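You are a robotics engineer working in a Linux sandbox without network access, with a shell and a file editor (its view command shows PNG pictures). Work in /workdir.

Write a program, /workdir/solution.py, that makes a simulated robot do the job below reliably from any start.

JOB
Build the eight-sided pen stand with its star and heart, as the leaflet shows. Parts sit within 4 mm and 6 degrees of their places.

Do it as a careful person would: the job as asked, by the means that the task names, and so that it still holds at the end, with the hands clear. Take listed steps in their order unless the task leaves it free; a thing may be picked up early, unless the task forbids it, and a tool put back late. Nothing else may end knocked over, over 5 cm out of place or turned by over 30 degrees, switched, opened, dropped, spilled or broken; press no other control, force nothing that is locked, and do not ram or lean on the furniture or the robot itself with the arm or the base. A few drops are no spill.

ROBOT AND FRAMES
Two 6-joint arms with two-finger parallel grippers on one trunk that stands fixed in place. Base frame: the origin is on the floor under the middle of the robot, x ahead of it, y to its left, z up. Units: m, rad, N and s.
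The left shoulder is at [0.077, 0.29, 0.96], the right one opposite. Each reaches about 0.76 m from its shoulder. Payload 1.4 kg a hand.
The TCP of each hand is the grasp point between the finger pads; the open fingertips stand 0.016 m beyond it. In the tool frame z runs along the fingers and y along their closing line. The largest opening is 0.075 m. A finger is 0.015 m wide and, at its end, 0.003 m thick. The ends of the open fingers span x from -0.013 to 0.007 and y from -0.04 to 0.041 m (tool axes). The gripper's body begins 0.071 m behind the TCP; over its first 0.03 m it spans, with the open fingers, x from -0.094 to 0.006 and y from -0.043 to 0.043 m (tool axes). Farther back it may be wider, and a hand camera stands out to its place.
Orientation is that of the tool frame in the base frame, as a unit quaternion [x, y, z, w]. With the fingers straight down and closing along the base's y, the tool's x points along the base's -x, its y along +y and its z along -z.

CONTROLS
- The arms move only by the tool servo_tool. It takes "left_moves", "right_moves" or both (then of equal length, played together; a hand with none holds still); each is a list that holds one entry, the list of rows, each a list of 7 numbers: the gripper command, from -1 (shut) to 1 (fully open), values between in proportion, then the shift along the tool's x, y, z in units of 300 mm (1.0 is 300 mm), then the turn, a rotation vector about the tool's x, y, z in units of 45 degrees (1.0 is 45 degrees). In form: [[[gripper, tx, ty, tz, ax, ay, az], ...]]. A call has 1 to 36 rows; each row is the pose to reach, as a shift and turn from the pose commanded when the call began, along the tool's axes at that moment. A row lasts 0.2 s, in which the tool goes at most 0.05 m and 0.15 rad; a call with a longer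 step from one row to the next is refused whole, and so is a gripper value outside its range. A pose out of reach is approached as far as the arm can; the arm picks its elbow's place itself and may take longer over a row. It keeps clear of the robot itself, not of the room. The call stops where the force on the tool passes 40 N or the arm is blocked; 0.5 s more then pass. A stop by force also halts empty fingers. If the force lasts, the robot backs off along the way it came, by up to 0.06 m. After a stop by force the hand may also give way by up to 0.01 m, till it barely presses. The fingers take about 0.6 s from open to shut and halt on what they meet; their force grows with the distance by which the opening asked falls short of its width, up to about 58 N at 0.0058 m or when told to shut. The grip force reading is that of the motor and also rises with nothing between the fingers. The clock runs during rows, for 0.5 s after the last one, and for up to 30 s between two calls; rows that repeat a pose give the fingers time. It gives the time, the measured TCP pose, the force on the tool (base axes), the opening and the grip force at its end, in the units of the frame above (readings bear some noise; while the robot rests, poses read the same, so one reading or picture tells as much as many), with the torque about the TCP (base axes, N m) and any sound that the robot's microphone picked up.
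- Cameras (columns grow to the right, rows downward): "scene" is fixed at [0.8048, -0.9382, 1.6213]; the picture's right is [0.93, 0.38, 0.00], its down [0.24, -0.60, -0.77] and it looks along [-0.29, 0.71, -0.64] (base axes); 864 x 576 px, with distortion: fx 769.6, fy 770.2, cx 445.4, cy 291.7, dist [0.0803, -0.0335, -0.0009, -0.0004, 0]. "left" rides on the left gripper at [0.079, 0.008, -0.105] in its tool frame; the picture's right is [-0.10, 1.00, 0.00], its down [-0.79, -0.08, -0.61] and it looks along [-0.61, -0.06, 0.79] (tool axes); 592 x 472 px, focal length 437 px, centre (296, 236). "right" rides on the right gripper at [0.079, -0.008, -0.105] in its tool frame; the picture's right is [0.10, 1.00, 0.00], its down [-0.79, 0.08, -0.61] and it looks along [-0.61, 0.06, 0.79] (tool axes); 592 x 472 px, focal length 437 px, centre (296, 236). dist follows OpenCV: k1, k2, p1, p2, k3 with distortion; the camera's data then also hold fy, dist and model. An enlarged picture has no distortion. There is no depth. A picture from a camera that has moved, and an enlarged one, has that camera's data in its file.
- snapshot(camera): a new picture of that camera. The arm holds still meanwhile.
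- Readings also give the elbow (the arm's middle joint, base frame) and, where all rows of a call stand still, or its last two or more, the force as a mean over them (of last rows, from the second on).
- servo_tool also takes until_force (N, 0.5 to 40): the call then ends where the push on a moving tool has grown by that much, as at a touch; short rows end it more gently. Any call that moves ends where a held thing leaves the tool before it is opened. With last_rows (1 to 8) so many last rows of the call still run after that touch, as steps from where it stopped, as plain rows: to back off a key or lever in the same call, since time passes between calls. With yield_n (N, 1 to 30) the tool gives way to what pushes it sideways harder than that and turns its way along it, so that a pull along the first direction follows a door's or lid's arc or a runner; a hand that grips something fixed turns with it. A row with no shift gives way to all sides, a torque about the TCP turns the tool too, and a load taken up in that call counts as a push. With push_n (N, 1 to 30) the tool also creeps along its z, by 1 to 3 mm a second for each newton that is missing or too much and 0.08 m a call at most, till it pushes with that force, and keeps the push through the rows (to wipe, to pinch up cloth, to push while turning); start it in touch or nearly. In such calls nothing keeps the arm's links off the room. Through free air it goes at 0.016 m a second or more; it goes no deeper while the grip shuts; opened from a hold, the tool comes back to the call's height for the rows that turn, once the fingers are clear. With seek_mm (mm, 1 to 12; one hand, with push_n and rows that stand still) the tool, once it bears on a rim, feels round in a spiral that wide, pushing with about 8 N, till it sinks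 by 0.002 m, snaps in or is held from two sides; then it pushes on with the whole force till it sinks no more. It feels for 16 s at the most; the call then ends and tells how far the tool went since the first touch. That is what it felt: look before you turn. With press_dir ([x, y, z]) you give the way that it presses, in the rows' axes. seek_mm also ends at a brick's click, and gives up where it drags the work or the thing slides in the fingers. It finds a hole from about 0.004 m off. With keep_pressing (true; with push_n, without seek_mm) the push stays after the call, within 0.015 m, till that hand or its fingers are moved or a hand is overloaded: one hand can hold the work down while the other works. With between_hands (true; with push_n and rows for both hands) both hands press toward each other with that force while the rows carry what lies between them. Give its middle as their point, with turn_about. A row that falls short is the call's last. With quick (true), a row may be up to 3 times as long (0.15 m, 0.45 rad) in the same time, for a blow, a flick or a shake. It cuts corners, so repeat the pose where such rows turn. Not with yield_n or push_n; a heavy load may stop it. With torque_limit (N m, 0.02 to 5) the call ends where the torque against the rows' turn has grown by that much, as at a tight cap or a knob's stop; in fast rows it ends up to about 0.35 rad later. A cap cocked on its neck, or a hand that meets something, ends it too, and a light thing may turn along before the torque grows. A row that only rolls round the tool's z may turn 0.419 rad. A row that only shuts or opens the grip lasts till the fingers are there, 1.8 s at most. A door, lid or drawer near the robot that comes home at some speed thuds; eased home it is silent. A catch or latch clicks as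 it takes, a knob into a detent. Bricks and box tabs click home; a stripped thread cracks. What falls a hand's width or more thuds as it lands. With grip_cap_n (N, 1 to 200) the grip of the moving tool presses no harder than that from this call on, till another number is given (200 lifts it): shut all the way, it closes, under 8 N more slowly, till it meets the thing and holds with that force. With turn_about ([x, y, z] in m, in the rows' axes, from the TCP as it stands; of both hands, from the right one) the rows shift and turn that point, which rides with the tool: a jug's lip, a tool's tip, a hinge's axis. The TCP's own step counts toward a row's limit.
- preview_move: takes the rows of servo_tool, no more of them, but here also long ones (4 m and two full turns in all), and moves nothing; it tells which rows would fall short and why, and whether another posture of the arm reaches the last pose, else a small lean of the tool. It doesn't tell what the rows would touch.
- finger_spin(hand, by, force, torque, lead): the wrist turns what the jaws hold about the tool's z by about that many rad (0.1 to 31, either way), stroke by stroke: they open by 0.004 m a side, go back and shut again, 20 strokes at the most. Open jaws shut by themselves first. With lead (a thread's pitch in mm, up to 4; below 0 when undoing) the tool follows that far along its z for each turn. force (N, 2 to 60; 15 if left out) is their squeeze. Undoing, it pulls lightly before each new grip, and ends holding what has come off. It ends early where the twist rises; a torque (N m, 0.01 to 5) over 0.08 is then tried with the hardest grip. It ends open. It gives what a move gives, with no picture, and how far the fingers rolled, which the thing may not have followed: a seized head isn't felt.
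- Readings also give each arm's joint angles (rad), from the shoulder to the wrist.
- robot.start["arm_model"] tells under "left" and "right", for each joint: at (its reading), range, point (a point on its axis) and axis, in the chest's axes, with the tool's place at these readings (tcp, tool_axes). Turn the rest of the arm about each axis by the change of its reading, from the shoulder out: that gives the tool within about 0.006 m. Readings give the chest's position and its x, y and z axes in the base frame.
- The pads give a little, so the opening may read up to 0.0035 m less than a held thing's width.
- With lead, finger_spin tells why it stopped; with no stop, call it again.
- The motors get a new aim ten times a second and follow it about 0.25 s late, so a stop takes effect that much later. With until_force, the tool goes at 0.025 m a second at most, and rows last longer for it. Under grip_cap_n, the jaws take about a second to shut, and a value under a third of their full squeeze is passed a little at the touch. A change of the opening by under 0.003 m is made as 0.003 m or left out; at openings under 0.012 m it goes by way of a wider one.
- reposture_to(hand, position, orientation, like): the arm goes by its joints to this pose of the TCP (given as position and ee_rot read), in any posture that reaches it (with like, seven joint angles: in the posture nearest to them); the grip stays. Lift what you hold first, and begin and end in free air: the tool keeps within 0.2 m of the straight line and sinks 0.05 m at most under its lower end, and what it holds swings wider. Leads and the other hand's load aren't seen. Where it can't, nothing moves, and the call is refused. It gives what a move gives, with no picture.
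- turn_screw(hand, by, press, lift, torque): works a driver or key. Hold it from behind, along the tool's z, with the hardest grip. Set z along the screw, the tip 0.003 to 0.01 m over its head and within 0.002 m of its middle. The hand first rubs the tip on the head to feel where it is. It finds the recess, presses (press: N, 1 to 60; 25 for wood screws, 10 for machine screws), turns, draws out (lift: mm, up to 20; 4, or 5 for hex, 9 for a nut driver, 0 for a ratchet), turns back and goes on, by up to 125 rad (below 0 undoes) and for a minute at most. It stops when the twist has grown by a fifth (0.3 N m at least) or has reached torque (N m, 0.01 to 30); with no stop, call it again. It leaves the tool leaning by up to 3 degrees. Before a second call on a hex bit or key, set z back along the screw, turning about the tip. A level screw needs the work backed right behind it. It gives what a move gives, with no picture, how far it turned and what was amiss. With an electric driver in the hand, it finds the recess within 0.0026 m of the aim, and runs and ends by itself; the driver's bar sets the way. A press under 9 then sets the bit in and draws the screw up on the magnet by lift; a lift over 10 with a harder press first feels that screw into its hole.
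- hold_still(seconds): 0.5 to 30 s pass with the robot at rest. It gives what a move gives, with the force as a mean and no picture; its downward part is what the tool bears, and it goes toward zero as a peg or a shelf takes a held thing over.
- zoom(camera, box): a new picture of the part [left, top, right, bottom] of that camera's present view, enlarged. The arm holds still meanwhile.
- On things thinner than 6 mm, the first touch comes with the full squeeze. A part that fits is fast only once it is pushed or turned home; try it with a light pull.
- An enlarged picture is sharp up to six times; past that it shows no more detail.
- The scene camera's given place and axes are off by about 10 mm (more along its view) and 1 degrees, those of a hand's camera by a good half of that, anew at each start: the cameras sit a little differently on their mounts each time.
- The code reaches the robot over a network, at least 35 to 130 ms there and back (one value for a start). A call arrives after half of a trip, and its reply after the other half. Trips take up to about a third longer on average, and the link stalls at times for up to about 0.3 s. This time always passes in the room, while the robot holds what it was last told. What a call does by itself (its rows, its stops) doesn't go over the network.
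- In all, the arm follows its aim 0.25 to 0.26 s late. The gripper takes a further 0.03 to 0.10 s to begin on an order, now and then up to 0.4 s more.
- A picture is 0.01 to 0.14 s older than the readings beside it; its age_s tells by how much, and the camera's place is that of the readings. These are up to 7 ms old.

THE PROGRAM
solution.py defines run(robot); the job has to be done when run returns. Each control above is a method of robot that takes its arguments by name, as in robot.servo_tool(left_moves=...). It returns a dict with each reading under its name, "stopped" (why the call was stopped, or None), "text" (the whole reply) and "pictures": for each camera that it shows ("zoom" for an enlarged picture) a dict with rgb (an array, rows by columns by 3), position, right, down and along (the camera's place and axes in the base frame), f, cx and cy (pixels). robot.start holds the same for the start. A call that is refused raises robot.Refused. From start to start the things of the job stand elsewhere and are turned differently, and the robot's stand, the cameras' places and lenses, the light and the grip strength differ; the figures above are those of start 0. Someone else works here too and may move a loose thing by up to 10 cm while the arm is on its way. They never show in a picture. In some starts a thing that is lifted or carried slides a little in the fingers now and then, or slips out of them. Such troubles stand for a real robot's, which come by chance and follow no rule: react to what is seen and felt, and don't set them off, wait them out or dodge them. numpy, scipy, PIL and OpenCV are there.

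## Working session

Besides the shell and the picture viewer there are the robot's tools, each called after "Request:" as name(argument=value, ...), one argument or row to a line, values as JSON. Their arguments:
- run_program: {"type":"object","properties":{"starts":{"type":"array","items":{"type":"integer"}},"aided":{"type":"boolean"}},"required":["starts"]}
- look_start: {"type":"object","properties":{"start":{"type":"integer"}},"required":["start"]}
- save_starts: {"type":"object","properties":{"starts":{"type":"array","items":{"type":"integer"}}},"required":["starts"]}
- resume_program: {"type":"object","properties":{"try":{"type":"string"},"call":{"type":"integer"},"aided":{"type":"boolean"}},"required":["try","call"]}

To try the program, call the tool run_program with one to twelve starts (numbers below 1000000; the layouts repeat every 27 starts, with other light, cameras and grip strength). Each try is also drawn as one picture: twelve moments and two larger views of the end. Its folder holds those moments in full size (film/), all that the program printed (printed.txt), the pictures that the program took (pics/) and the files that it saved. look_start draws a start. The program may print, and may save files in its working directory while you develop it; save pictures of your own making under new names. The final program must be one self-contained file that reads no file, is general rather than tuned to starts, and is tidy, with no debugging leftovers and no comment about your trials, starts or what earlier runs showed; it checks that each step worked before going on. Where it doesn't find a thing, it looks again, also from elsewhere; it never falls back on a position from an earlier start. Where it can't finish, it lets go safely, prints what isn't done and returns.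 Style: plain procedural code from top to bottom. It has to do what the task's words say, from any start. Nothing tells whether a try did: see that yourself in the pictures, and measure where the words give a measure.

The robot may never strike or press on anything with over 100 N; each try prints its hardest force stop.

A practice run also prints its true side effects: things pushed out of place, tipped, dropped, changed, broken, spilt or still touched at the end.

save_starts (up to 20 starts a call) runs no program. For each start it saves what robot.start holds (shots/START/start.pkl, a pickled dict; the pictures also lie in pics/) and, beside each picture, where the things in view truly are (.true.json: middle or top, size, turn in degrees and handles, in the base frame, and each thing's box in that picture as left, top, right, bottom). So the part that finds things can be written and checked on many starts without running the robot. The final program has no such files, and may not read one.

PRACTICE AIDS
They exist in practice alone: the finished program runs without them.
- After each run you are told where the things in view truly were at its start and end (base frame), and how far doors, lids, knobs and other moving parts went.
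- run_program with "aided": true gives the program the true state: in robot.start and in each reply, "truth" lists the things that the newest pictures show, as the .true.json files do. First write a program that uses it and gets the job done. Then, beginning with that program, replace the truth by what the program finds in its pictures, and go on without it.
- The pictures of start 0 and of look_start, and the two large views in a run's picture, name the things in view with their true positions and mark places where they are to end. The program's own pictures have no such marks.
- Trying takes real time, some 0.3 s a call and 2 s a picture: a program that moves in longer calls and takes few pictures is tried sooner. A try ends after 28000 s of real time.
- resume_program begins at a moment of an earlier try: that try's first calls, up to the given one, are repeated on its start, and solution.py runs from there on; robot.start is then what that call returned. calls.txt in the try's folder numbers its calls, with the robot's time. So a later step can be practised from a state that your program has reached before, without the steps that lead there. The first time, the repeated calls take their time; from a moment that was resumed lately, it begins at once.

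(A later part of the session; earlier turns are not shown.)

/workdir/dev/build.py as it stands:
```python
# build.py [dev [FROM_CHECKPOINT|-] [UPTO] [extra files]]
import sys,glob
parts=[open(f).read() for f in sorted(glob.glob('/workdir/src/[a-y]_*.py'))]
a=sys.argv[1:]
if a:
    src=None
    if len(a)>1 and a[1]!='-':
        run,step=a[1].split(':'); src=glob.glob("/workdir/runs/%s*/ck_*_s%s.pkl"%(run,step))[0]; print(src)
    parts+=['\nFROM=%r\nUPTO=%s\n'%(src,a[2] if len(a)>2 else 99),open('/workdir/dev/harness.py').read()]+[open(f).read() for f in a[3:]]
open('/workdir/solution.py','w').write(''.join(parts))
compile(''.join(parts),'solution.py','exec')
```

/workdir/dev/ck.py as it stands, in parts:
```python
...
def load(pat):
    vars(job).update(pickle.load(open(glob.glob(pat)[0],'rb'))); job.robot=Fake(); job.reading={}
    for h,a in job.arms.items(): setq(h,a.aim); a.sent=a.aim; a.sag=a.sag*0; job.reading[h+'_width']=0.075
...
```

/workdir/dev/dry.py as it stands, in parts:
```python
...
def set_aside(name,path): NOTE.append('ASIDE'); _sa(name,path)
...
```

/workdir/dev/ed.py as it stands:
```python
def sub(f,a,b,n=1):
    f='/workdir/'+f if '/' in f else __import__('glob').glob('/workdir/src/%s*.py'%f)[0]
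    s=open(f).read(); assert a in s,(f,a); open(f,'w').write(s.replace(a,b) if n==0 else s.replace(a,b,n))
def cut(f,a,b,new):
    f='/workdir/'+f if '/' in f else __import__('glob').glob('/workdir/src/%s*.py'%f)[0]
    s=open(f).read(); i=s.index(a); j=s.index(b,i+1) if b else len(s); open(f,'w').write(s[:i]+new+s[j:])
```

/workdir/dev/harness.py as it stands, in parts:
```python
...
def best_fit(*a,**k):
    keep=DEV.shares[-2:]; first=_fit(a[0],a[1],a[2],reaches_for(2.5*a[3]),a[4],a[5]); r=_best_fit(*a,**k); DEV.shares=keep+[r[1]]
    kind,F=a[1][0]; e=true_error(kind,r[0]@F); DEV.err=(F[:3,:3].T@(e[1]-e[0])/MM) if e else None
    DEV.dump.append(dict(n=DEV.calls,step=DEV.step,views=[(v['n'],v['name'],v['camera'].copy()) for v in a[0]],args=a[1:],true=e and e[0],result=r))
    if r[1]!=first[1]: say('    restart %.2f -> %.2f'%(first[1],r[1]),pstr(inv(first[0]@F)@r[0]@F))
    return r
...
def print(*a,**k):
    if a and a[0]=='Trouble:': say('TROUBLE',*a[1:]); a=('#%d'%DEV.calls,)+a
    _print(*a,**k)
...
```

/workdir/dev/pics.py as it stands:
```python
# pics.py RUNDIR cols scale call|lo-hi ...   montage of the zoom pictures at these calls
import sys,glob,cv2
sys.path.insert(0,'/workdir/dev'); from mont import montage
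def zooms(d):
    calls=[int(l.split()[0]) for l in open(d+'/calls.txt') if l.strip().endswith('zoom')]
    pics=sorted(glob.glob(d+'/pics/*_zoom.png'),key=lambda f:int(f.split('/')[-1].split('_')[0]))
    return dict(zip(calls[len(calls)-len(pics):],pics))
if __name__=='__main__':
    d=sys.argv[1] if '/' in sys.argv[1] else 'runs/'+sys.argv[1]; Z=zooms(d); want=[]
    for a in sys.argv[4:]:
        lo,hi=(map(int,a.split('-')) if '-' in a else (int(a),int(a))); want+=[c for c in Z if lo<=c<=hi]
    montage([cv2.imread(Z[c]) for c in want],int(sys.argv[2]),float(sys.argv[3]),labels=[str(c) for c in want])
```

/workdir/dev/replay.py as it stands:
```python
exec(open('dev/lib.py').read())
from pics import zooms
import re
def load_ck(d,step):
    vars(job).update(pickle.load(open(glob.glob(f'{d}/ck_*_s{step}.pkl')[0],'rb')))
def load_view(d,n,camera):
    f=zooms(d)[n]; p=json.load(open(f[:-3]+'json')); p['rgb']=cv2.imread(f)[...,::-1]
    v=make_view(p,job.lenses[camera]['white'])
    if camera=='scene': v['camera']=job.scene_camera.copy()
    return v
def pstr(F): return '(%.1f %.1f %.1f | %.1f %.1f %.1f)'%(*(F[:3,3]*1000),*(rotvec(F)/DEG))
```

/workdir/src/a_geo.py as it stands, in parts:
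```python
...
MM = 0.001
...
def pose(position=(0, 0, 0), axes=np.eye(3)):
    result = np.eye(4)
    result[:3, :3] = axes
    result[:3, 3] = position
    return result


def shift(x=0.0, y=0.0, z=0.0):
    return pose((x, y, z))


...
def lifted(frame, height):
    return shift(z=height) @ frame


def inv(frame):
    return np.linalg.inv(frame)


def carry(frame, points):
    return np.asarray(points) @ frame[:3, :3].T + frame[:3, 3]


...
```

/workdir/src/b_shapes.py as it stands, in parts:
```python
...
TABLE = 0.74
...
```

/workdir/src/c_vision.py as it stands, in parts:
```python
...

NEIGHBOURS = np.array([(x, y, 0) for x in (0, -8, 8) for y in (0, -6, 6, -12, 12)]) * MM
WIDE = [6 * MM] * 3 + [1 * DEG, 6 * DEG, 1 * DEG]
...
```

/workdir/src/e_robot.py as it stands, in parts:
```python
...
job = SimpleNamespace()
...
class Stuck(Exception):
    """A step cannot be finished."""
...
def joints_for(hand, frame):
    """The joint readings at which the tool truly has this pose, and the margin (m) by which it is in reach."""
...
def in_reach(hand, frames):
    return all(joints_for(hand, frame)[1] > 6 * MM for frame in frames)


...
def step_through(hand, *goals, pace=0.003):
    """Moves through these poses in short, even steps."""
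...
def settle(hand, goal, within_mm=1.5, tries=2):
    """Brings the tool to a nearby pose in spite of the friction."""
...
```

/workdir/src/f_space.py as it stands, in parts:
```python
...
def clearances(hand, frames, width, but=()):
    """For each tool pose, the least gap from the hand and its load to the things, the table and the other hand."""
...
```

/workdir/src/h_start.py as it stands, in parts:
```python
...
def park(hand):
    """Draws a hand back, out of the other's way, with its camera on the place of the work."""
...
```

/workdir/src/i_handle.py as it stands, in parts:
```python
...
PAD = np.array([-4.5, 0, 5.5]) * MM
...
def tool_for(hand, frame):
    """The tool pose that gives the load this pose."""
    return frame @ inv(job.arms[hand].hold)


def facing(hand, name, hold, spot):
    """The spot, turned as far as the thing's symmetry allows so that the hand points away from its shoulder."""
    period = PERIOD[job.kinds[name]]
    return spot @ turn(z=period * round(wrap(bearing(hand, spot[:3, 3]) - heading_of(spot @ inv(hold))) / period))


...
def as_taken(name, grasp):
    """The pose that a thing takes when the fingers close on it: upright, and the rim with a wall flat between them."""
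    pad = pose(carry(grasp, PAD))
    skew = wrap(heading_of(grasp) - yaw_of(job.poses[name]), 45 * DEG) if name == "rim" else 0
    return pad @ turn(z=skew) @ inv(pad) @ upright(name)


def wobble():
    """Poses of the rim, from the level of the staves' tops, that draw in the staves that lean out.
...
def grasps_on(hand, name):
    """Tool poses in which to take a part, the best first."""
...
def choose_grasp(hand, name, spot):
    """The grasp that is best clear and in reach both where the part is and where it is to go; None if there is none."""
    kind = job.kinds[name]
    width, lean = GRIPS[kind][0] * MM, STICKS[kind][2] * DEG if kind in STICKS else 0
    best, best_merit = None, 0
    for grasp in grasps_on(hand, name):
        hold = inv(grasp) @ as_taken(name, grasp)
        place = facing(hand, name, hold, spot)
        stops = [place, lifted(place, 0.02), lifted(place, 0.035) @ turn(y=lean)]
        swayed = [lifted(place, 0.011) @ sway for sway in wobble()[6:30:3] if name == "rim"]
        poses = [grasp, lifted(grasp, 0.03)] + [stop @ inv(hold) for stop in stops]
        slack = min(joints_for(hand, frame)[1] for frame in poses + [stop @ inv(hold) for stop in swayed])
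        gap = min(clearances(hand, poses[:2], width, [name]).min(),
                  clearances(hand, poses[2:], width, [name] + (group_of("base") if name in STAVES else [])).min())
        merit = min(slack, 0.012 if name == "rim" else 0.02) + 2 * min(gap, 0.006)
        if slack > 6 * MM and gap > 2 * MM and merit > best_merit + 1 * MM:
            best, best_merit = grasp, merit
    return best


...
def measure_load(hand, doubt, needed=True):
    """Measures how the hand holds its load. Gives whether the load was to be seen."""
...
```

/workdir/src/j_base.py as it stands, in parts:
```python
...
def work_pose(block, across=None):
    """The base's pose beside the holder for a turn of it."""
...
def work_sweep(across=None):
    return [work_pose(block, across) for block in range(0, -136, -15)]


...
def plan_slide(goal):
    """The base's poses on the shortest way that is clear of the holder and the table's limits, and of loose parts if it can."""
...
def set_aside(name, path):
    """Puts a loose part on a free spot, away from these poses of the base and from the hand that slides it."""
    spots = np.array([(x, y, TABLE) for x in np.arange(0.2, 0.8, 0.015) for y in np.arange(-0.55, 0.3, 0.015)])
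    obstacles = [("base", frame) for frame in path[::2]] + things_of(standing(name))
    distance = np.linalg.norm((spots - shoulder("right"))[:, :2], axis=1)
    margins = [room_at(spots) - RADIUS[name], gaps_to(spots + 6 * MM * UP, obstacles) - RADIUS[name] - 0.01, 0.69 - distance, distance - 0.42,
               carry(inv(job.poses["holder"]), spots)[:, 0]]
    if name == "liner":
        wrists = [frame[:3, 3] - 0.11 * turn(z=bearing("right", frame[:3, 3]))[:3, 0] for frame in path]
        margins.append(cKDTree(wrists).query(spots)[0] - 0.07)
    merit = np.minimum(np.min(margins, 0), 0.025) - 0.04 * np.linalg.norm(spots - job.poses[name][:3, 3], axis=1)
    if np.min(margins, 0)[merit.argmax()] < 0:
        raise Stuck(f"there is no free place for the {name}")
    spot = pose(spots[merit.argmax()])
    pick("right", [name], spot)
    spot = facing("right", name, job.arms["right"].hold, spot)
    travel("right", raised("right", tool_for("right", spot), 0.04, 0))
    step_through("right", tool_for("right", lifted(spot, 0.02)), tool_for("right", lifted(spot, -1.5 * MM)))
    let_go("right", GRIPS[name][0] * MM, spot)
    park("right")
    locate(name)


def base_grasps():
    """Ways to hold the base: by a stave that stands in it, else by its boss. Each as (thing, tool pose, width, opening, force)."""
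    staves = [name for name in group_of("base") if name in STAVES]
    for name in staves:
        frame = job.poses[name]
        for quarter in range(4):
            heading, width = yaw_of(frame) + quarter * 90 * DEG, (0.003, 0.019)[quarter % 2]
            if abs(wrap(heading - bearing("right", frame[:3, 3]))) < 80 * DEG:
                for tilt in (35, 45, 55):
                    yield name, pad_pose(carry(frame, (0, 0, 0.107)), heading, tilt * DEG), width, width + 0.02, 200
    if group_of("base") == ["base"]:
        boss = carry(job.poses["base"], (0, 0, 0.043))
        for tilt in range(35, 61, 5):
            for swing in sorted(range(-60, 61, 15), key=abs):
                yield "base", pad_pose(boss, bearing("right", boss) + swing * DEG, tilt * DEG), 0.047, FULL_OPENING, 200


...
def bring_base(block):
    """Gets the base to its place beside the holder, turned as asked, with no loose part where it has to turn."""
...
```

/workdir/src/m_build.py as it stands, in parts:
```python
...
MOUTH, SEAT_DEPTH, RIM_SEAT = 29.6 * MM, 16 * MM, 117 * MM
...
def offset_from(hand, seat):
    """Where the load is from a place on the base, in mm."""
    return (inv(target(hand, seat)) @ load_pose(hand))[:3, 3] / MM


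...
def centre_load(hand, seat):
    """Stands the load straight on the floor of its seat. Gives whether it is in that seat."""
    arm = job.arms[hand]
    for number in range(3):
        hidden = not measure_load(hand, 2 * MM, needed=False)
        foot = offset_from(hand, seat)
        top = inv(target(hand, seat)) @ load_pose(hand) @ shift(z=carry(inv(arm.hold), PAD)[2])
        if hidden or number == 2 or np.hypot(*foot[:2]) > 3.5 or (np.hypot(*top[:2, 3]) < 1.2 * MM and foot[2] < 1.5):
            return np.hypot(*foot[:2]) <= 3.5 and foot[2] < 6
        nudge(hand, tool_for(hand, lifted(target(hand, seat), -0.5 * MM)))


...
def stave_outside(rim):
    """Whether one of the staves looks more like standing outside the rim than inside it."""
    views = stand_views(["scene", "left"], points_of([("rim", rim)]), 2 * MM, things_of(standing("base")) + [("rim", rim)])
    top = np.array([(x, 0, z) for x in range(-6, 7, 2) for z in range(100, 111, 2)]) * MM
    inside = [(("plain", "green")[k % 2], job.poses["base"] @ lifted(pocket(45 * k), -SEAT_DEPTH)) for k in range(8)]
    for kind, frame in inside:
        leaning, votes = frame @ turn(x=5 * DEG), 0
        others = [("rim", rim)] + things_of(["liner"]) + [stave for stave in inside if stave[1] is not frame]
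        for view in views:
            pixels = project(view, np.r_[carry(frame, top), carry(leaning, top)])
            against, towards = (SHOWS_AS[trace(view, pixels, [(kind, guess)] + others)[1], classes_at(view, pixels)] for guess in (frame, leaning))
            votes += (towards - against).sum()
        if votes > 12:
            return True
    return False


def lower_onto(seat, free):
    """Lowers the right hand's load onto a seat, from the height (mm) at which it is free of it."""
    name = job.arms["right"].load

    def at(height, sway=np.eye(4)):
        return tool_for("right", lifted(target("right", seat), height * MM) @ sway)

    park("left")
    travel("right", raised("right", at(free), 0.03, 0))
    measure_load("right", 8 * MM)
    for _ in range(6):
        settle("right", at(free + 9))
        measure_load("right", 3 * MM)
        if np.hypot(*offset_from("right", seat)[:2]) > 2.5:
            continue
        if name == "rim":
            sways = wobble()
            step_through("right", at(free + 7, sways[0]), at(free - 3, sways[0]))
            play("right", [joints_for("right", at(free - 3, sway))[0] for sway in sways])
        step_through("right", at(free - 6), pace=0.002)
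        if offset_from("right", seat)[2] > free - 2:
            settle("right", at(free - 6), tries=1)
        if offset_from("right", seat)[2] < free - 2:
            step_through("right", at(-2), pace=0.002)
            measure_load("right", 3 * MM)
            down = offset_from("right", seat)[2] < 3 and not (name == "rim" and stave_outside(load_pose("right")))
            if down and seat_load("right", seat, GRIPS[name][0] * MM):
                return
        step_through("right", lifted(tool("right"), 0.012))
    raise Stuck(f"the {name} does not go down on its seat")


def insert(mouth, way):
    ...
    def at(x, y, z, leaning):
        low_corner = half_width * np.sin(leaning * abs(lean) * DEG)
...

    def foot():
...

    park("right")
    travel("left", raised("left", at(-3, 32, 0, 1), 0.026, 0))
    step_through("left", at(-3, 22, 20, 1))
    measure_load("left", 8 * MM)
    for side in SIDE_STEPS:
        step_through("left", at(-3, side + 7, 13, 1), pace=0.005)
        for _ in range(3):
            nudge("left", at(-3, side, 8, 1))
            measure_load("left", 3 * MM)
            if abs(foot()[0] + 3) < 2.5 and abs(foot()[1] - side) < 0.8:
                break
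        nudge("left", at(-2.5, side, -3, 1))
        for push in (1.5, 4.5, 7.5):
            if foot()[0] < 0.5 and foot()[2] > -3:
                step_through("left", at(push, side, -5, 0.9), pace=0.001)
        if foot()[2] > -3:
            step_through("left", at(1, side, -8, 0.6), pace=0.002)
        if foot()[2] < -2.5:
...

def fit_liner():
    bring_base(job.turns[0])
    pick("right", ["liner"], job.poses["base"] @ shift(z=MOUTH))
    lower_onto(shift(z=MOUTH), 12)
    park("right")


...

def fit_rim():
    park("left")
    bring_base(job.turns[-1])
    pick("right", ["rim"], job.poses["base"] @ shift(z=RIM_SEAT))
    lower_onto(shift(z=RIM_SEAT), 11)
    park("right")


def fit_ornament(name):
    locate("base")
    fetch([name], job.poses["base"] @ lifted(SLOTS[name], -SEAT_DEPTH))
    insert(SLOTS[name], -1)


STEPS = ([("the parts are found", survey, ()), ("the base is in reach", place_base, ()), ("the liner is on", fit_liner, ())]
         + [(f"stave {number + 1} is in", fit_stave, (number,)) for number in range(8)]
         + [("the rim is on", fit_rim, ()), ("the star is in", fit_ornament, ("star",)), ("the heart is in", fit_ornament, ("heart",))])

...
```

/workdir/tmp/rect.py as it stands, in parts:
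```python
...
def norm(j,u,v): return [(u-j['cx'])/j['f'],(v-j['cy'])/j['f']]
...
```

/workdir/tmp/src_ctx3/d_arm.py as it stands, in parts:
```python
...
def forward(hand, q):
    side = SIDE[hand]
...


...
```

View /workdir/tmp/m.png

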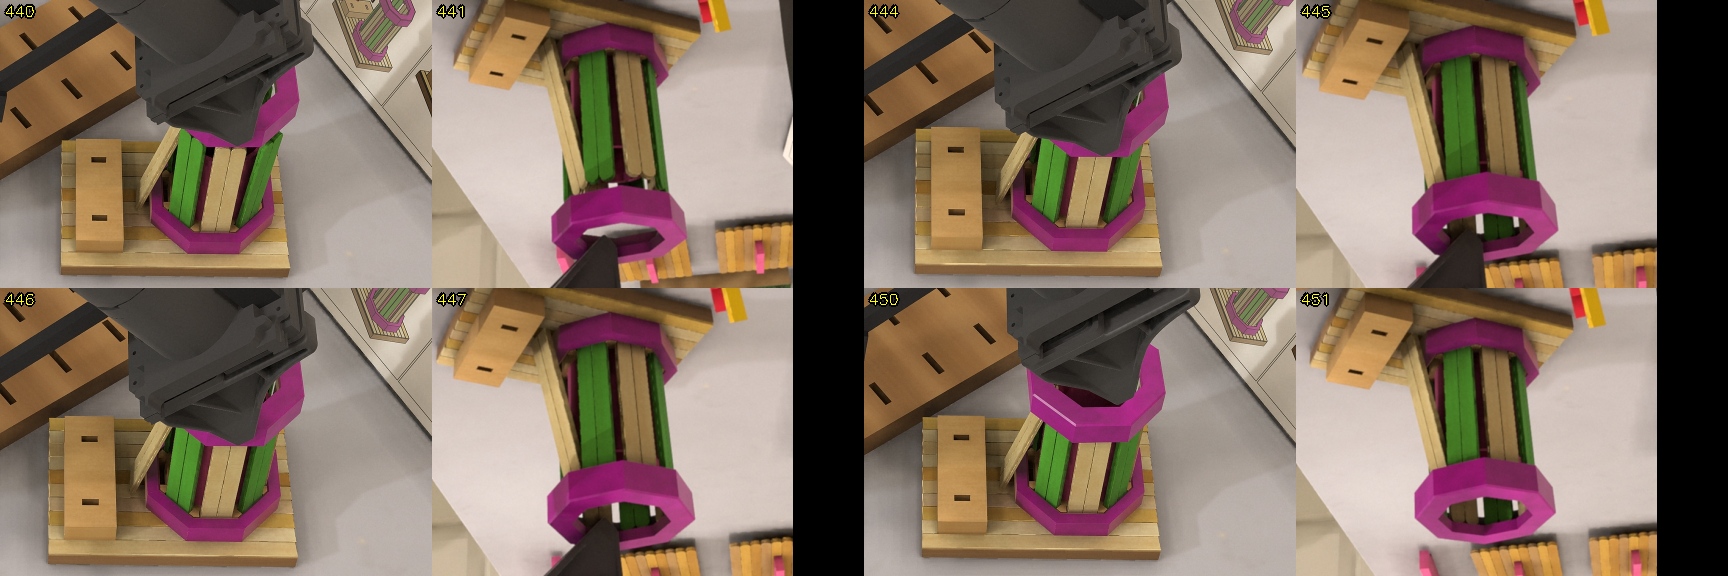

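```bash
cd /workdir && cat dev/ed.py && cat > tmp/e.py <<'EOF'
exec(open('dev/ed.py').read())
sub('m_','''        if votes > 12:''','''        if votes > 24:''')
sub('m_','''    """Lowers the right hand's load onto a seat, from the height (mm) at which it is free of it."""
    name = job.arms["right"].load
''','''    """Lowers the right hand's load onto a seat, from the height (mm) at which it is free of it.

    The rim goes down a little off the middle, so that the fingertip in it passes inside the staves' tops.
    """
    name = job.arms["right"].load
    aside = pose(carry(inv(job.arms["right"].hold), PAD) * (-0.1, -0.1, 0)) if name == "rim" else np.eye(4)
''')
sub('m_','''for sway in sways])
        step_through("right", at(free - 6), pace=0.002)
        if offset_from("right", seat)[2] > free - 2:
            settle("right", at(free - 6), tries=1)
        if offset_from("right", seat)[2] < free - 2:
            step_through("right", at(-2), pace=0.002)
''','''for sway in sways])
            step_through("right", at(free - 3, aside), pace=0.002)
        step_through("right", at(free - 6, aside), pace=0.002)
        if offset_from("right", seat)[2] > free - 2:
            settle("right", at(free - 6, aside), tries=1)
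        if offset_from("right", seat)[2] < free - 2:
            step_through("right", at(1, aside), at(-2), pace=0.002)
''')
sub('m_','''    for number in range(3):
        hidden''','''    for number, within_mm in enumerate((1.2, 1.2, 2, 2.5, 2.5)):
        hidden''')
sub('m_','''hidden or number == 2 or np.hypot(*foot[:2]) > 3.5 or (np.hypot(*top[:2, 3]) < 1.2 * MM and''','''hidden or number == 4 or np.hypot(*foot[:2]) > 3.5 or (np.hypot(*top[:2, 3]) < within_mm * MM and''')
sub('m_','''            measure_load("left", 3 * MM)
''','''            measure_load("left", 3 * MM, needed=False)
''')
sub('c_','''NEIGHBOURS = np.array([(x, y, 0) for x in (0, -8, 8) for y in (0, -6, 6, -12, 12)]) * MM''','''NEIGHBOURS = np.array([(x, y, 0) for x in (0, -8, 8) for y in (0, -6, 6, -12, 12)] + [(0, 0, z) for z in (-12, -24, 12)]) * MM''')
sub('i_','''for sway in wobble()[6:30:3] if name == "rim"]''','''for sway in wobble()[6:30:3] if name == "rim" and spot[2, 3] > TABLE + 0.1]''')
EOF
python3 tmp/e.py; cat > tmp/t.py <<'EOF'
exec(open('dev/replay.py').read())
d='runs/033_start44'; load_ck(d,2)
e=[x for x in pickle.load(open(d+'/dump.pkl','rb')) if x['n']==81][0]
views=[dict(load_view(d,n,c),camera=C) for n,c,C in e['views']]
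r=best_fit(views,*e['args']); F=r[0]@e['args'][0][0][1]; print(r[1],(carry(F,(0,0,0.036))-e['true'])*1000)
EOF
python3 tmp/t.py; cat dev/dry.py; grep -v "refit\|offset\|measure" runs/033_start59/log.txt | cut -c1-140 | head -30
```

```text
def sub(f,a,b,n=1):
    f='/workdir/'+f if '/' in f else __import__('glob').glob('/workdir/src/%s*.py'%f)[0]
    s=open(f).read(); assert a in s,(f,a); open(f,'w').write(s.replace(a,b) if n==0 else s.replace(a,b,n))
def cut(f,a,b,new):
    f='/workdir/'+f if '/' in f else __import__('glob').glob('/workdir/src/%s*.py'%f)[0]
    s=open(f).read(); i=s.index(a); j=s.index(b,i+1) if b else len(s); open(f,'w').write(s[:i]+new+s[j:])
0.9760765550239234 [-0.6941  0.2908 -0.606 ]
# dry run of the planning on saved layouts, with ideal arms and no vision
exec(open('dev/lib.py').read())
class Fake:
    class Refused(Exception): pass
NOTE=[]; CNT=[0,0]
def setq(hand,q):
    T=forward(hand,q); job.reading[hand+'_position']=T[:3,3]; job.reading[hand+'_ee_rot']=Rotation.from_matrix(T[:3,:3]).as_quat()
def send(hand,commands,**o):
    a=job.arms[hand]; CNT[0]+=1+len(commands)//37; CNT[1]+=len(commands)
    prev=a.sent
    for q in commands:
        f,t=gap_between(forward(hand,prev),forward(hand,q))
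        if f>.05 or t>.15: NOTE.append('LONG %.3f %.2f'%(f,t))
        if q[2]<0.27 or (q<JOINT_LOW).any() or (q>JOINT_HIGH).any(): 
            import traceback; m='LIMIT(%s %s)'%([f.name for f in traceback.extract_stack()][-4:-2],np.flatnonzero((q<JOINT_LOW)|(q>JOINT_HIGH)))
            if m not in NOTE: NOTE.append(m)
        prev=q
    a.sent=commands[-1]; setq(hand,a.sent)
LAG=LAG*0
def grip(hand,width,force=200,rows=4):
    CNT[0]+=1
    job.reading[hand+'_width']=width if width else W[0]; job.arms[hand].grip=2*width/FULL_OPENING-1; return opening(hand)
W=[0]; _pinch=pinch
def pinch(hand,name,grasp,wide,width,force):
    W[0]=width; NOTE.append('%s:%d/%d'%(name.replace('stave ','s')[:4],round(np.arccos(-grasp[2,2])/DEG),round(wrap(heading_of(grasp)-bearing(hand,grasp[:3,3]))/DEG))+('e' if width==0.019 else '')); _pinch(hand,name,grasp,wide,width,force)
def refit(*a,**k): return True
def measure(hand,name,frame,*a): return frame
def stave_outside(r): return False
_sa=set_aside
def set_aside(name,path): NOTE.append('ASIDE'); _sa(name,path)
_sb=slide_base
PATHS=[]
def slide_base(c,path): PATHS.append(path); _sb(c,path)
ims=[]
for s in map(int,sys.argv[1:]) if sys.argv[1:] else range(20):
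    t0=time.time(); NOTE.clear(); PATHS.clear(); CNT[:]=[0,0]
    tr=truth_of(s); TT=true_things(tr); T=dict(TT); H=T['holder']
    st=pickle.load(open(f'shots/{s}/start.pkl','rb')); pic=st['pictures']['scene']
    r=Fake(); r.start=st; begin(r)
    v=make_view(pic,white_of(pic['rgb'])); aim_camera(v,TT,[],0.05); aim_camera(v,TT,[],0.01); job.room=map_table(v,TT)
    names=['holder','star','heart']+STAVES
    for n,(k,F) in zip(names,full_holder(H)):
        job.poses[n]=F; job.kinds[n]=k if k!='stave' else min((t for t in TT if t[0] in('plain','green')),key=lambda t:np.linalg.norm(t[1][:3,3]-F[:3,3]))[0]
    job.stands_in={n:'holder' for n in names[1:]}
    for n in('liner','base','rim'): job.kinds[n]=n; job.poses[n]=T[n]
    choose_work_place(); park('right'); park('left'); rimpos=None
    try:
        for aim,step,args in STEPS[1:]:
            if step is fit_rim: rimpos=job.poses['rim']
            if step is fit_liner: linpos=job.poses['liner']
            step(*args); NOTE.append('|')
    except Stuck as e: NOTE.append('STUCK '+str(e))
    print(s,'y%.0f'%(job.across*1000),' '.join(NOTE).replace(' | ','|'),CNT,'%.0fs'%(time.time()-t0),flush=True)
    X,Y=np.meshgrid(np.arange(-120,640,2),np.arange(260,-300,-2)); P=carry(H,np.stack([X,Y,0*X],-1)*MM)
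    U=project(v,P).astype(np.float32); im=cv2.remap(pic['rgb'][...,::-1],U[...,0],U[...,1],cv2.INTER_LINEAR).copy()
    px=lambda p:((carry(inv(H),p)[...,:2]/MM-(-120,260))/(2,-2)).astype(np.int32)
    for i,path in enumerate(PATHS):
        for F in path[::3]+path[-1:]: cv2.polylines(im,[px(carry(F,np.c_[box(-104,52,-52,52),[0]*4]*MM))],True,[(255,0,0),(0,150,0),(0,0,255),(0,0,0)][i%4],1)
    if rimpos is not None: cv2.circle(im,tuple(px(rimpos[:3,3])),21,(200,0,200),2); cv2.circle(im,tuple(px(linpos[:3,3])),14,(0,200,255),2)
    ims.append(im)
montage(ims,5,1,labels=sys.argv[1:] or [str(i) for i in range(20)])
#0 ===== 0 the parts are found 0s
#4   find holder True
#7   find liner True
#9   find base True
#11   find rim True
#14   sight True 0.92
#16   sight True 0.88
#18   sight True 0.87
#20   sight True 0.86
#23   sight True 0.87
#25   sight True 0.91
#27   sight True 0.89
#29   sight True 0.91
#31   sight True 0.92
#32 TRUTH 
#32 ===== 1 the base is in reach 144s
#36 ASIDE rim
#37 TROUBLE the right hand cannot reach the rim part
#37 REGROUP
#41 ASIDE rim
#42 TROUBLE the right hand cannot reach the rim part
#42 REGROUP
#46 ASIDE rim
#47 TROUBLE the right hand cannot reach the rim part
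#47 REGROUP
#51 ASIDE rim
#52 TROUBLE the right hand cannot reach the rim part
#52 GAVE UP the base is in reach
#52 REGROUP
#53 TRUTH 
```

```bash
cd /workdir && cat > tmp/t.py <<'EOF'
exec(open('dev/replay.py').read())
d='runs/033_start59'; load_ck(d,1)
class R: pass
job.reading={}
for hand in job.arms:
    T=forward(hand,job.arms[hand].sent); job.reading[hand+'_position']=T[:3,3]; job.reading[hand+'_ee_rot']=Rotation.from_matrix(T[:3,:3]).as_quat(); job.reading[hand+'_width']=0.075
def locate(n): pass
def pick(hand,names,spot):
    name=names[0]; print('spot',spot[:3,3],'rim',job.poses[name][:3,3])
    for grasp in grasps_on(hand,name):
        hold = inv(grasp) @ as_taken(name, grasp); place = facing(hand, name, hold, spot)
        stops = [place, lifted(place, 0.02), lifted(place, 0.035)]
        poses = [grasp, lifted(grasp, 0.03)] + [stop @ inv(hold) for stop in stops]
        print(np.round([joints_for(hand, frame)[1]*1000 for frame in poses]),np.round(clearances(hand, poses, 0.034, [name])*1000))
    print(choose_grasp(hand,name,spot)); raise SystemExit
path=plan_slide(work_pose(0)); set_aside('rim',path+work_sweep())
EOF
python3 tmp/t.py; sed -n 60,106p src/f_space.py
```

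```text
spot [ 0.725 -0.16   0.74 ] rim [ 0.522  -0.1491  0.74  ]
[106. 106. -22. -23. -24.] [ 6. 36.  6. 26. 34.]
[119. 120. -10. -10. -10.] [ 6. 36. -2.  3. 11.]
[ 81.  81. -22. -23. -24.] [ 6. 36.  6. 26. 34.]
[ 62.  60. -10. -10. -10.] [ 6. 33. -2.  3. 11.]
[109. 109. -22. -23. -24.] [ 4.  5.  6. 26. 34.]
[107. 108. -10. -10. -10.] [ 6. 36. -2.  3. 11.]
[ 98.  98. -10. -10. -10.] [ 6. 36.  6. 20. 32.]
[110. 111.  12.  12.  12.] [ 6. 36. -4. -1.  7.]
[ 72.  72. -10. -10. -10.] [ 6. 36.  6. 20. 32.]
[68. 66. 12. 12. 12.] [ 6. 33. -4. -1.  7.]
[103. 103. -10. -10. -10.] [ 4.  5.  6. 20. 32.]
[100. 100.  12.  12.  12.] [ 6. 36. -4. -1.  7.]
[85. 90.  9.  9.  9.] [ 6. 36.  6. 20. 21.]
[ 96. 103.  27.  28.  28.] [  6.  36. -10.  -6.   3.]
[64. 64.  9.  9.  9.] [ 6. 36.  6. 20. 21.]
[62. 62. 27. 28. 28.] [  6.  33. -10.  -6.   3.]
[98. 98.  9.  9.  9.] [-5.  5.  6. 20. 21.]
[93. 93. 27. 28. 28.] [  6.  36. -10.  -6.   3.]
[77. 85. 20. 21. 21.] [ 6. 36.  6. 17. 23.]
[88. 97. 39. 40. 40.] [  6.  36. -12.  -8.   2.]
[60. 60. 20. 21. 21.] [ 6. 36.  6. 17. 23.]
[58. 58. 39. 40. 40.] [  6.  33. -12.  -8.   2.]
[96. 96. 20. 21. 21.] [-10.   8.   6.  17.  23.]
[85. 88. 39. 40. 40.] [  6.  36. -12.  -8.   2.]
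[93. 93. 20. 21. 21.] [ 6. 36.  6. 17. 23.]
[82. 82. 39. 40. 40.] [  6.  36. -12.  -8.   2.]
[31. 31. 20. 21. 21.] [ 6. 36.  6. 17. 23.]
[-10. -10.  39.  40.  40.] [  6.  18. -12.  -8.   2.]
[82. 92. 20. 21. 21.] [ 6. 25.  6. 17. 23.]
[71. 80. 39. 40. 40.] [  6.  36. -12.  -8.   2.]
[73. 83. 20. 21. 21.] [ 6. 19.  6. 17. 23.]
[78. 87. 39. 40. 40.] [  6.  36. -12.  -8.   2.]
[81. 81. 20. 21. 21.] [ 6. 36.  6. 17. 23.]
[78. 78. 39. 40. 40.] [  6.  36. -12.  -8.   2.]
[68. 68. 20. 21. 21.] [-10.   4.   6.  17.  23.]
[75. 75. 39. 40. 40.] [ -5.  15. -12.  -8.   2.]
[[-0.435  -0.6018  0.6698  0.4931]
 [-0.3278  0.7987  0.5047 -0.1291]
 [-0.8387  0.     -0.5446  0.7592]
 [ 0.      0.      0.      1.    ]]
    arm = job.arms[hand]
    load = [hull_points([(job.kinds[arm.load], arm.hold)])] if arm.load else []
    return np.vstack([hand_points(width)] + load)


def clearances(hand, frames, width, but=()):
    """For each tool pose, the least gap from the hand and its load to the things, the table and the other hand."""
    own = loaded_points(hand, width)
    points = np.vstack([carry(frame, own) for frame in frames])
    other = other_hand(hand)
    neighbour = cKDTree(carry(tool(other), loaded_points(other, opening(other))))
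    gaps = np.minimum(gaps_to(points, things_of(standing(*but))), points[:, 2] - TABLE)
    gaps = np.minimum(gaps, neighbour.query(points, distance_upper_bound=0.08)[0] - 0.025)
    return gaps.reshape(len(frames), -1).min(1)


def raised(hand, frame, height, back):
    """The pose lifted, and drawn toward the shoulder by back or by as much more as its reach asks."""
    inward = -turn(z=bearing(hand, frame[:3, 3]))[:3, 0]
    choices = [pose(height * UP + inward * (back + more)) @ frame for more in np.arange(0, 0.2, 0.01)]
    return next((choice for choice in choices if joints_for(hand, choice)[1] > 0.003), frame)


def travel(hand, goal, pace=0.04):
    """Goes to a pose in free air, over or round what is in the way."""
    arm = job.arms[hand]
    start, width = tool_at(hand, arm.aim), opening(hand)
    if joints_for(hand, goal)[1] < 0:
        raise Stuck(f"the {hand} hand cannot reach a pose that it needs")
    needed = min(0.02, clearances(hand, [start, goal], width).min() - 2 * MM)
    routes = []
    for level, back in [(0, 0)] + [(level, back) for back in (0, 0.06, 0.14) for level in (0.86, 0.9, 0.94, 0.98, 1.02)]:
        ends = [raised(hand, end, max(level - end[2, 3], 0), back) for end in (start, goal)]
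        first, last = (joints_for(hand, end)[0] for end in ends)
        route = paced(hand, lambda part: first + part * (last - first), pace)
        if level:
            route = straight(hand, arm.aim, ends[0], 0.6 * pace) + route + straight(hand, last, goal, 0.6 * pace)
        else:
            route = paced(hand, lambda part: arm.aim + part * (joints_for(hand, goal)[0] - arm.aim), pace)
        fine = [a + part * (b - a) for a, b in zip([arm.aim] + route, route) for part in (1 / 3, 2 / 3, 1)]
        routes.append((clearances(hand, [tool_at(hand, q) for q in fine], width).min(), route))
        if routes[-1][0] >= needed:
            break
    gap, route = max(routes, key=lambda entry: entry[0])
    if gap < min(needed, 4 * MM):
        raise Stuck(f"the {hand} hand finds no free way")
    play(hand, route)
```

View /workdir/runs/033_start59/pics/000_scene.png

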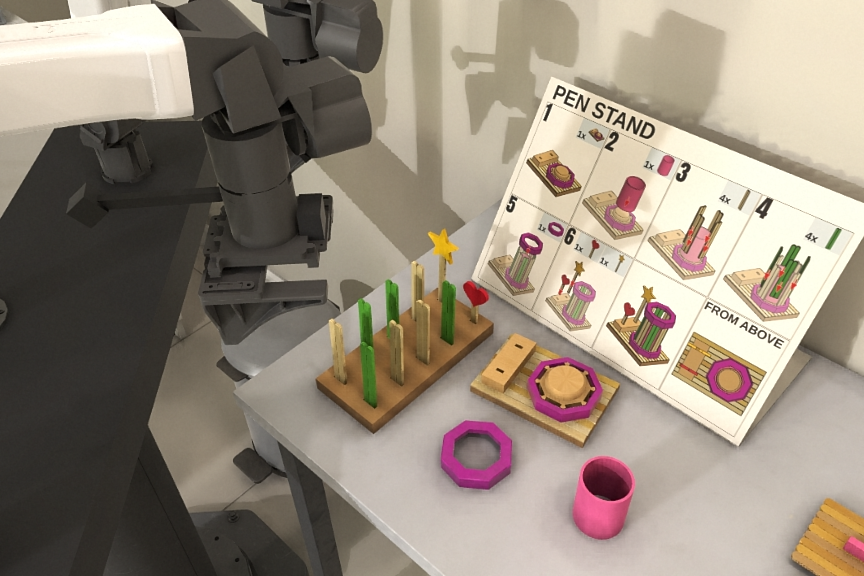

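```bash
cd /workdir && cat > tmp/e.py <<'EOF'
exec(open('dev/ed.py').read())
cut('j_','''    merit = np.minimum(np.min(margins, 0), 0.025)''','''    pick("right", [name], spot)''','''    margin = np.min(margins, 0)
    merit = np.minimum(margin, 0.025) - 0.04 * np.linalg.norm(spots - job.poses[name][:3, 3], axis=1) - 0.1 * np.maximum(distance - 0.62, 0)
    choices = [pose(spots[k]) for k in np.argsort(-merit) if margin[k] > 0][:60:3]
    spot = next((spot for spot in choices if job.arms["right"].load or choose_grasp("right", name, spot) is not None), None)
    if spot is None:
        raise Stuck(f"there is no place in reach for the {name}")
''')
sub('j_','(0, 0, 0.043))','(0, 0, 0.0445))')
sub('m_','''def fit_liner():
    bring_base(job.turns[0])
    pick("right", ["liner"], job.poses["base"] @ shift(z=MOUTH))
    lower_onto(shift(z=MOUTH), 12)
    park("right")
''','''def fit_ring(name, block, height, free):
    """Puts the liner or the rim on, by way of a better place on the table if it can't be taken where it is."""
    park("left")
    bring_base(job.turns[block])
    seat = job.poses["base"] @ shift(z=height)
    if not job.arms["right"].load:
        locate(name)
        if choose_grasp("right", name, seat) is None:
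            set_aside(name, [job.poses["base"]])
        pick("right", [name], seat)
    lower_onto(shift(z=height), free)
    park("right")
''')
cut('m_','def fit_rim():','def fit_ornament','')
sub('m_','''STEPS = ([("the parts are found", survey, ()), ("the base is in reach", place_base, ()), ("the liner is on", fit_liner, ())]
         + [(f"stave {number + 1} is in", fit_stave, (number,)) for number in range(8)]
         + [("the rim is on", fit_rim, ()), ("the star is in", fit_ornament, ("star",)), ("the heart is in", fit_ornament, ("heart",))])''',
'''STEPS = [("the parts are found", survey, ()),
         ("the base is in reach", place_base, ()),
         ("the liner is on", fit_ring, ("liner", 0, MOUTH, 12)),
         *[(f"stave {number + 1} is in", fit_stave, (number,)) for number in range(8)],
         ("the rim is on", fit_ring, ("rim", -1, RIM_SEAT, 11)),
         ("the star is in", fit_ornament, ("star",)),
         ("the heart is in", fit_ornament, ("heart",))]''')
sub('dev/dry.py',"if step is fit_rim:","if args[:1]==('rim',):")
sub('dev/dry.py',"if step is fit_liner:","if args[:1]==('liner',):")
EOF
python3 tmp/e.py; nproc; (for s in "0 1 2 3" "4 5 6 7" "8 9 10 11" "12 13 14 15" "16 17 18 19"; do python3 dev/dry.py $s > "tmp/dry_${s%% *}.txt" 2>&1 & done; wait); cat tmp/dry_{0,4,8,12,16}.txt | sed -E 's/s[0-9]:[0-9]+\/-?[0-9]+e?//g; s/\|[| ]*/|/g' | cut -c1-200; cat src/k_fallen.py
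```

```text
2
0 y40 base:35/61|line:45/0|rim:45/-24|star:35/-30|hear:70/-27 |[235, 2059] 21s
1 y10 ASIDE line:45/0 base:35/0|line:45/0|rim:45/10|star:35/-26|hear:70/-23 |[246, 2158] 20s
2 y-30 base:35/0|line:45/0|rim:45/-6|star:35/-19|hear:70/-17 |[235, 2054] 17s
3 y-0 base:35/0|line:50/0|rim:45/5|star:35/-27|hear:70/-24 |[235, 2033] 18s
4 y-30 base:60/61|line:70/0|rim:45/-16|star:35/-35|hear:70/-31 |[247, 2175] 20s
5 y-20 ASIDE rim:45/14 base:40/0|line:45/0|rim:45/-8|star:40/-22|hear:70/-20 |[247, 2147] 21s
6 y-30 ASIDE line:45/0 base:35/0|line:45/0|rim:55/-4|star:35/-27|hear:70/-24 |[246, 2156] 22s
7 y-30 base:35/46|line:65/0|rim:45/-11|star:35/-27|hear:70/-24 |[235, 2049] 17s
8 y20 base:35/0|line:55/0|rim:45/-20|star:35/-18|hear:70/-16 |[235, 2035] 20s
9 y-30 ASIDE line:45/0 base:50/0|line:45/0|rim:57/-13|star:35/-26|hear:70/-23 |[257, 2257] 22s
10 y-30 base:35/0|line:45/0|rim:45/-1|star:35/-36|hear:70/-32 |[247, 2153] 19s
11 y-20 ASIDE line:45/0 base:35/-15|line:45/0|rim:45/16|star:45/-18|hear:70/-16 |[246, 2149] 20s
12 y10 ASIDE line:45/0 base:40/61 base:35/0|line:45/0|rim:45/-19|star:35/-16|hear:70/-14 |[255, 2240] 24s
13 y-10 ASIDE line:45/0 base:35/61|line:45/0|rim:45/-25|star:35/-17|hear:70/-14 |[246, 2152] 23s
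14 y-30 base:35/30|line:45/0|rim:45/-8|star:35/-18|hear:70/-16 |[235, 2037] 17s
15 y-30 ASIDE rim:45/-1 base:50/-15|line:45/0|rim:45/-1|star:35/-24|hear:70/-21 |[247, 2174] 18s
16 y20 ASIDE line:45/0 base:35/0|line:45/0|rim:45/7|star:35/-17|hear:70/-15 |[246, 2146] 24s
17 y-10 ASIDE line:45/0 base:35/0|line:45/0|rim:45/17|star:35/-20|hear:70/-18 |[246, 2153] 21s
18 y-30 base:40/0|line:60/0|rim:45/12|star:40/-16|hear:70/-14 |[235, 2047] 17s
19 y-10 base:35/0|line:45/0|rim:45/17|star:35/-19|hear:70/-16 |[235, 2022] 18s


# ---------------------------------------------------------------- taking up a stick that has fallen
# Lying, it can be held only by its edges. So the right hand takes it up and passes it to the left one.

LYING = turn(y=90 * DEG) @ turn(z=90 * DEG)
TIP = np.array([5.5, 0, 15.5]) * MM
EDGE_OPENING = 0.036


def likeness(view, things, others):
    """How closely the outline of things that lie about here can be laid on a view."""
    things = moved(fit([view], things, others, reaches_for(0), [2 * MM] * 3 + [2 * DEG] * 3)[0], things)
    outline, scale = outline_of(view, things, others), view["f"] / distance_to(view, things)
    if not len(outline[0]):
        return 0
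    offsets, weights = find_edges(view, outline, max(1.5 * MM * scale, 1.5))
    return ((weights > 0.1) * np.exp(-(offsets / scale / (0.5 * MM)) ** 2) - 0.33).sum()


def find_fallen(name):
    """Looks through every camera for a stick that lies on the table or on something low. Gives whether it is found."""
    kind = job.kinds[name]
    others, lying, centre = things_of(standing(name)), lifted(LYING, TABLE + 2 * MM), shift(z=middle_of(kind))
    for camera in job.lenses:
        whole = look(camera)
        for guess in search(whole, [(kind, lying)], others, KEY_COLOUR[kind], 2 * np.pi)[:2]:
            views = stand_views(job.lenses, points_of([(kind, guess @ lying)]), 0.015, things_of(standing("base", name)))
            middle, tries = guess @ lying @ centre, []
            for level in (2, 12, 22):
                pivot = pose(on_level(whole, project(whole, middle[:3, 3]), TABLE + level * MM), middle[:3, :3])
                part = [(kind, pivot @ inv(centre))]
                motion, share = fit(views, part, others, reaches_for(0.02), [6 * MM] * 3 + [8 * DEG] * 3, pivot)
                tries.append((agreement(views, moved(motion, part), others), share, motion @ pivot))
            merit, share, middle = max(tries, key=lambda entry: entry[0])
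            if share > 0.55 and merit > 40:
                ends = [middle @ turn(y=end) @ inv(centre) for end in (0, np.pi)]
                job.poses[name] = max(ends, key=lambda frame: sum(likeness(view, [(kind, frame)], others) for view in views))
                job.stands_in.pop(name, None)
                return True
    return False


def edge_grasps(hand, name, skews):
    """Free grasps on a lying stick's edges with the fingertips on the ground, the best first. Each as (tool pose, hold).

    In a skewed one, the stick turns as the fingers shut.
    """
    frame, kind, found = job.poses[name], job.kinds[name], []
    for along in np.arange(12, STICKS[kind][0] - 25 * (name not in STAVES), 12) * MM:
        spot = frame @ shift(0, -1.5 * MM, along) @ inv(LYING)
        for skew, way, tilt in product(skews, (0, np.pi), range(0, 55, 6)):
            square = hand_pose((0, 0, 0), way, tilt * DEG) @ pose(-TIP)
            grasp = spot @ turn(z=skew * DEG) @ square
            if in_reach(hand, [grasp, lifted(grasp, 0.03)]):
                gap = clearances(hand, [lifted(grasp, height * MM) for height in (5, 20, 40)], EDGE_OPENING, [name]).min()
                if gap > 2 * MM:
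                    found.append((min(gap, 0.004) / 0.002 - abs(skew) / 10 - abs(tilt - 24) / 30 - abs(along - 0.045) / 0.05, grasp, inv(spot @ square) @ frame))
    return [entry[1:] for entry in sorted(found, key=lambda entry: -entry[0])]


def take_by_edges(hand, name, grasp, hold):
    arm = job.arms[hand]
    grip(hand, EDGE_OPENING)
    travel(hand, raised(hand, grasp, 0.05, 0))
    settle(hand, lifted(grasp, 0.015))
    step_through(hand, lifted(grasp, -4 * MM), pace=0.002)
    if abs(grip(hand, 0, 30) - 2 * STICKS[job.kinds[name]][1] * MM) > 4 * MM:
        raise Stuck(f"the {hand} hand missed the {job.kinds[name]} part")
    arm.load, arm.hold = name, hold
    step_through(hand, lifted(grasp, 0.02), raised(hand, grasp, 0.05, 0), pace=0.005)


def lay_down(hand):
    """Lays the stick in a hand on a free spot that suits the right hand, or else back where it was.

    One that is held by its faces is put on its foot.
    """
    arm = job.arms[hand]
    posture = lifted(LYING, 2 * MM) if opening(hand) > 7 * MM else np.eye(4)
    spots = [about(2, yaw * DEG, (x, y, TABLE))
             for x, y, yaw in product(np.arange(0.3, 0.7, 0.03), np.arange(-0.3, 0.3, 0.03), range(0, 360, 20))]

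    def cost(spot):
        return (abs(np.hypot(*(spot[:3, 3] - shoulder("right"))[:2]) - 0.48)
                + 0.1 * abs(wrap(yaw_of(spot) - bearing("right", spot[:3, 3]), np.pi)))

    def suits(spot):
        points, goal = carry(spot, [(x, 0, 6 * MM) for x in (0, 0.04, 0.08, 0.12)]), tool_for(hand, spot @ posture)
        return (min(room_at(points).min(), gaps_to(points, things_of(standing())).min()) > 0.025
                and in_reach(hand, [goal, lifted(goal, 0.03)]) and clearances(hand, [lifted(goal, 0.012)], EDGE_OPENING)[0] > 0.008)

    place = next((spot @ posture for spot in sorted(spots, key=cost) if suits(spot)), job.poses[arm.load])
    goal = tool_for(hand, place)
    travel(hand, raised(hand, goal, 0.04, 0))
    step_through(hand, lifted(goal, 0.015), goal)
    let_go(hand, EDGE_OPENING, place)
    park(hand)


def plan_pass(right_hold, left_hold):
    """Poses of both tools at which a stick can go from the right hand to the left one; None if there are none."""
    body, best, best_merit = hand_points(EDGE_OPENING), None, 0.01
    for flip in (0, np.pi):
        relative = right_hold @ turn(z=flip) @ inv(left_hold)
        left_body = np.vstack([carry(relative @ shift(z=-back), body) for back in (0, 0.02, 0.04, 0.1)])
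        if cKDTree(body).query(left_body)[0].min() < 0.02 or np.linalg.norm(carry(relative, -TCP_FROM_WRIST) + TCP_FROM_WRIST) < 0.15:
            continue
        for x, y, swing, tilt, roll in product((0.36, 0.44), (-0.06, 0.04), range(-40, 41, 20), range(0, 91, 15), range(-90, 91, 20)):
            spot = np.array([x, y, 0.98])
            right = hand_pose(spot, bearing("right", spot) + swing * DEG, tilt * DEG) @ turn(z=roll * DEG)
            merit = min(joints_for("left", right @ relative @ shift(z=-back))[1] for back in (0, 0.1))
            merit = min(merit, joints_for("right", right)[1], joints_for("right", right @ shift(z=-0.04))[1]) if merit > best_merit else 0
            if merit > best_merit and gaps_to(carry(right, np.r_[body, left_body]), things_of(standing())).min() > 0.02:
                best, best_merit = (right, right @ relative), merit
    return best


def pass_over(name, right, left):
    """Passes the stick from the right hand to the left one, with the tools at these poses."""
    travel("right", right)
    settle("right", right)
    left = tool("right") @ inv(right) @ left
    grip("left", EDGE_OPENING)
    travel("left", left @ shift(z=-0.1))
    settle("left", left @ shift(z=-0.03))
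    step_through("left", left)
    if abs(grip("left", 0) - GRIPS[job.kinds[name]][1] * MM) > 2 * MM:
        raise Stuck(f"the left hand missed the {job.kinds[name]} part")
    job.arms["right"].load, job.arms["left"].load, job.arms["left"].hold = None, name, job.holds[name]
    grip("right", EDGE_OPENING)
    step_through("right", right @ shift(z=-0.04), pace=0.005)
    park("right")


def take_up(name):
    """Gets a stick that was found lying back into the left hand. Where it lies awkwardly, it is first laid down better."""
    for _ in range(3):
        for grasp, hold in edge_grasps("right", name, (0,))[:10]:
            meeting = plan_pass(hold, job.holds[name])
            if meeting:
                take_by_edges("right", name, grasp, hold)
                return pass_over(name, *meeting)
        hand, grasp, hold = next(((hand, *found) for skews in ((0,), (20, -20), (35, -35)) for hand in ("right", "left")
                                  for found in edge_grasps(hand, name, skews)), [None] * 3)
        if hand is None:
            break
        take_by_edges(hand, name, grasp, hold)
        lay_down(hand)
        if not find_fallen(name):
            break
    raise Stuck(f"the fallen {job.kinds[name]} part cannot be taken up")


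def fetch(names, spot):
    """Gets one of these sticks into the left hand. One that the hand went for before comes first, and may have fallen."""
    begun = [name for name in names if name in job.holds]
    if job.arms["left"].load:
        return
    if begun and find_fallen(begun[0]):
        take_up(begun[0])
    elif begun and begun[0] not in job.stands_in:
        raise Stuck(f"the {job.kinds[begun[0]]} part is lost")
    else:
        pick("left", begun or names, spot)
```

```bash
cd /workdir && cat > tmp/e.py <<'EOF'
exec(open('dev/ed.py').read())
cut('j_','''    spot = next((spot for spot in choices if''','''    if spot is None''','''    spot = next(filter(suits, choices), None)
''')
sub('j_','''and from the hand that slides it."""
''','''and from the hand that slides it."""
    arm = job.arms["right"]

    def suits(spot):
        if arm.load:
            return in_reach("right", [tool_for("right", facing("right", name, arm.hold, spot))])
        return choose_grasp("right", name, spot) is not None

''')
sub('j_','''    spot = facing("right", name, job.arms["right"].hold, spot)
    travel''','''    spot = facing("right", name, arm.hold, spot)
    travel''')
EOF
python3 tmp/e.py; python3 dev/build.py dev 033_start54:11 12; ls runs/033_start58/ck*_s11.pkl runs/033_start45/ck*_s11.pkl
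```

```text
/workdir/runs/033_start54/ck_389_s11.pkl
runs/033_start45/ck_401_s11.pkl
runs/033_start58/ck_406_s11.pkl
```

Request:
resume_program(
  try="033_start54",
  call=389,
  aided=true,
)

```text
start 54: the program ran to its end; ended at 703 s after 44 calls; force stops 0; side effects: none; picture: runs/034_start54/film.png
truly, at the start (base frame, m): pen stand base middle [0.555, -0.056, 0.76], turned -142.0 degrees; card liner middle [0.673, -0.108, 0.776], turned -8.0 degrees; eight-sided rim middle [0.658, -0.268, 0.749], turned 27.0 degrees; card star middle [0.468, 0.087, 0.814], turned -58.0 degrees; card heart middle [0.498, 0.035, 0.784], turned -58.0 degrees; plain stave middle [0.309, -0.017, 0.803], turned -58.0 degrees; green stave middle [0.348, 0.008, 0.803], turned -58.0 degrees; plain stave middle [0.377, -0.038, 0.803], turned -58.0 degrees; green stave middle [0.338, -0.062, 0.803], turned -58.0 degrees; plain stave middle [0.416, -0.013, 0.803], turned -58.0 degrees; green stave middle [0.387, 0.033, 0.803], turned -58.0 degrees; plain stave middle [0.426, 0.057, 0.803], turned -58.0 degrees; green stave middle [0.455, 0.011, 0.803], turned -58.0 degrees; stave holder middle [0.399, 0.008, 0.75], turned -58.0 degrees
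truly, at the end (base frame, m): pen stand base middle [0.487, -0.101, 0.76], turned 9.0 degrees; card liner middle [0.513, -0.098, 0.806], turned -136.0 degrees; eight-sided rim middle [0.515, -0.098, 0.866], turned 54.0 degrees; card star middle [0.469, 0.089, 0.814], turned -58.0 degrees; card heart middle [0.497, 0.036, 0.784], turned -58.0 degrees; plain stave middle [0.543, -0.092, 0.811], turned -81.0 degrees; green stave middle [0.53, -0.073, 0.811], turned -35.0 degrees; plain stave middle [0.518, -0.128, 0.811], turned -171.0 degrees; green stave middle [0.539, -0.116, 0.811], turned -125.0 degrees; plain stave middle [0.508, -0.067, 0.811], turned -171.0 degrees; green stave middle [0.494, -0.123, 0.811], turned -35.0 degrees; plain stave middle [0.482, -0.102, 0.811], turned -80.0 degrees; green stave middle [0.488, -0.079, 0.811], turned -125.0 degrees; stave holder middle [0.398, 0.01, 0.75], turned -58.0 degrees
#433 FINAL 10 parts; off: ['eiri r3 a-34 z117 t0']
#433 end 477s
```

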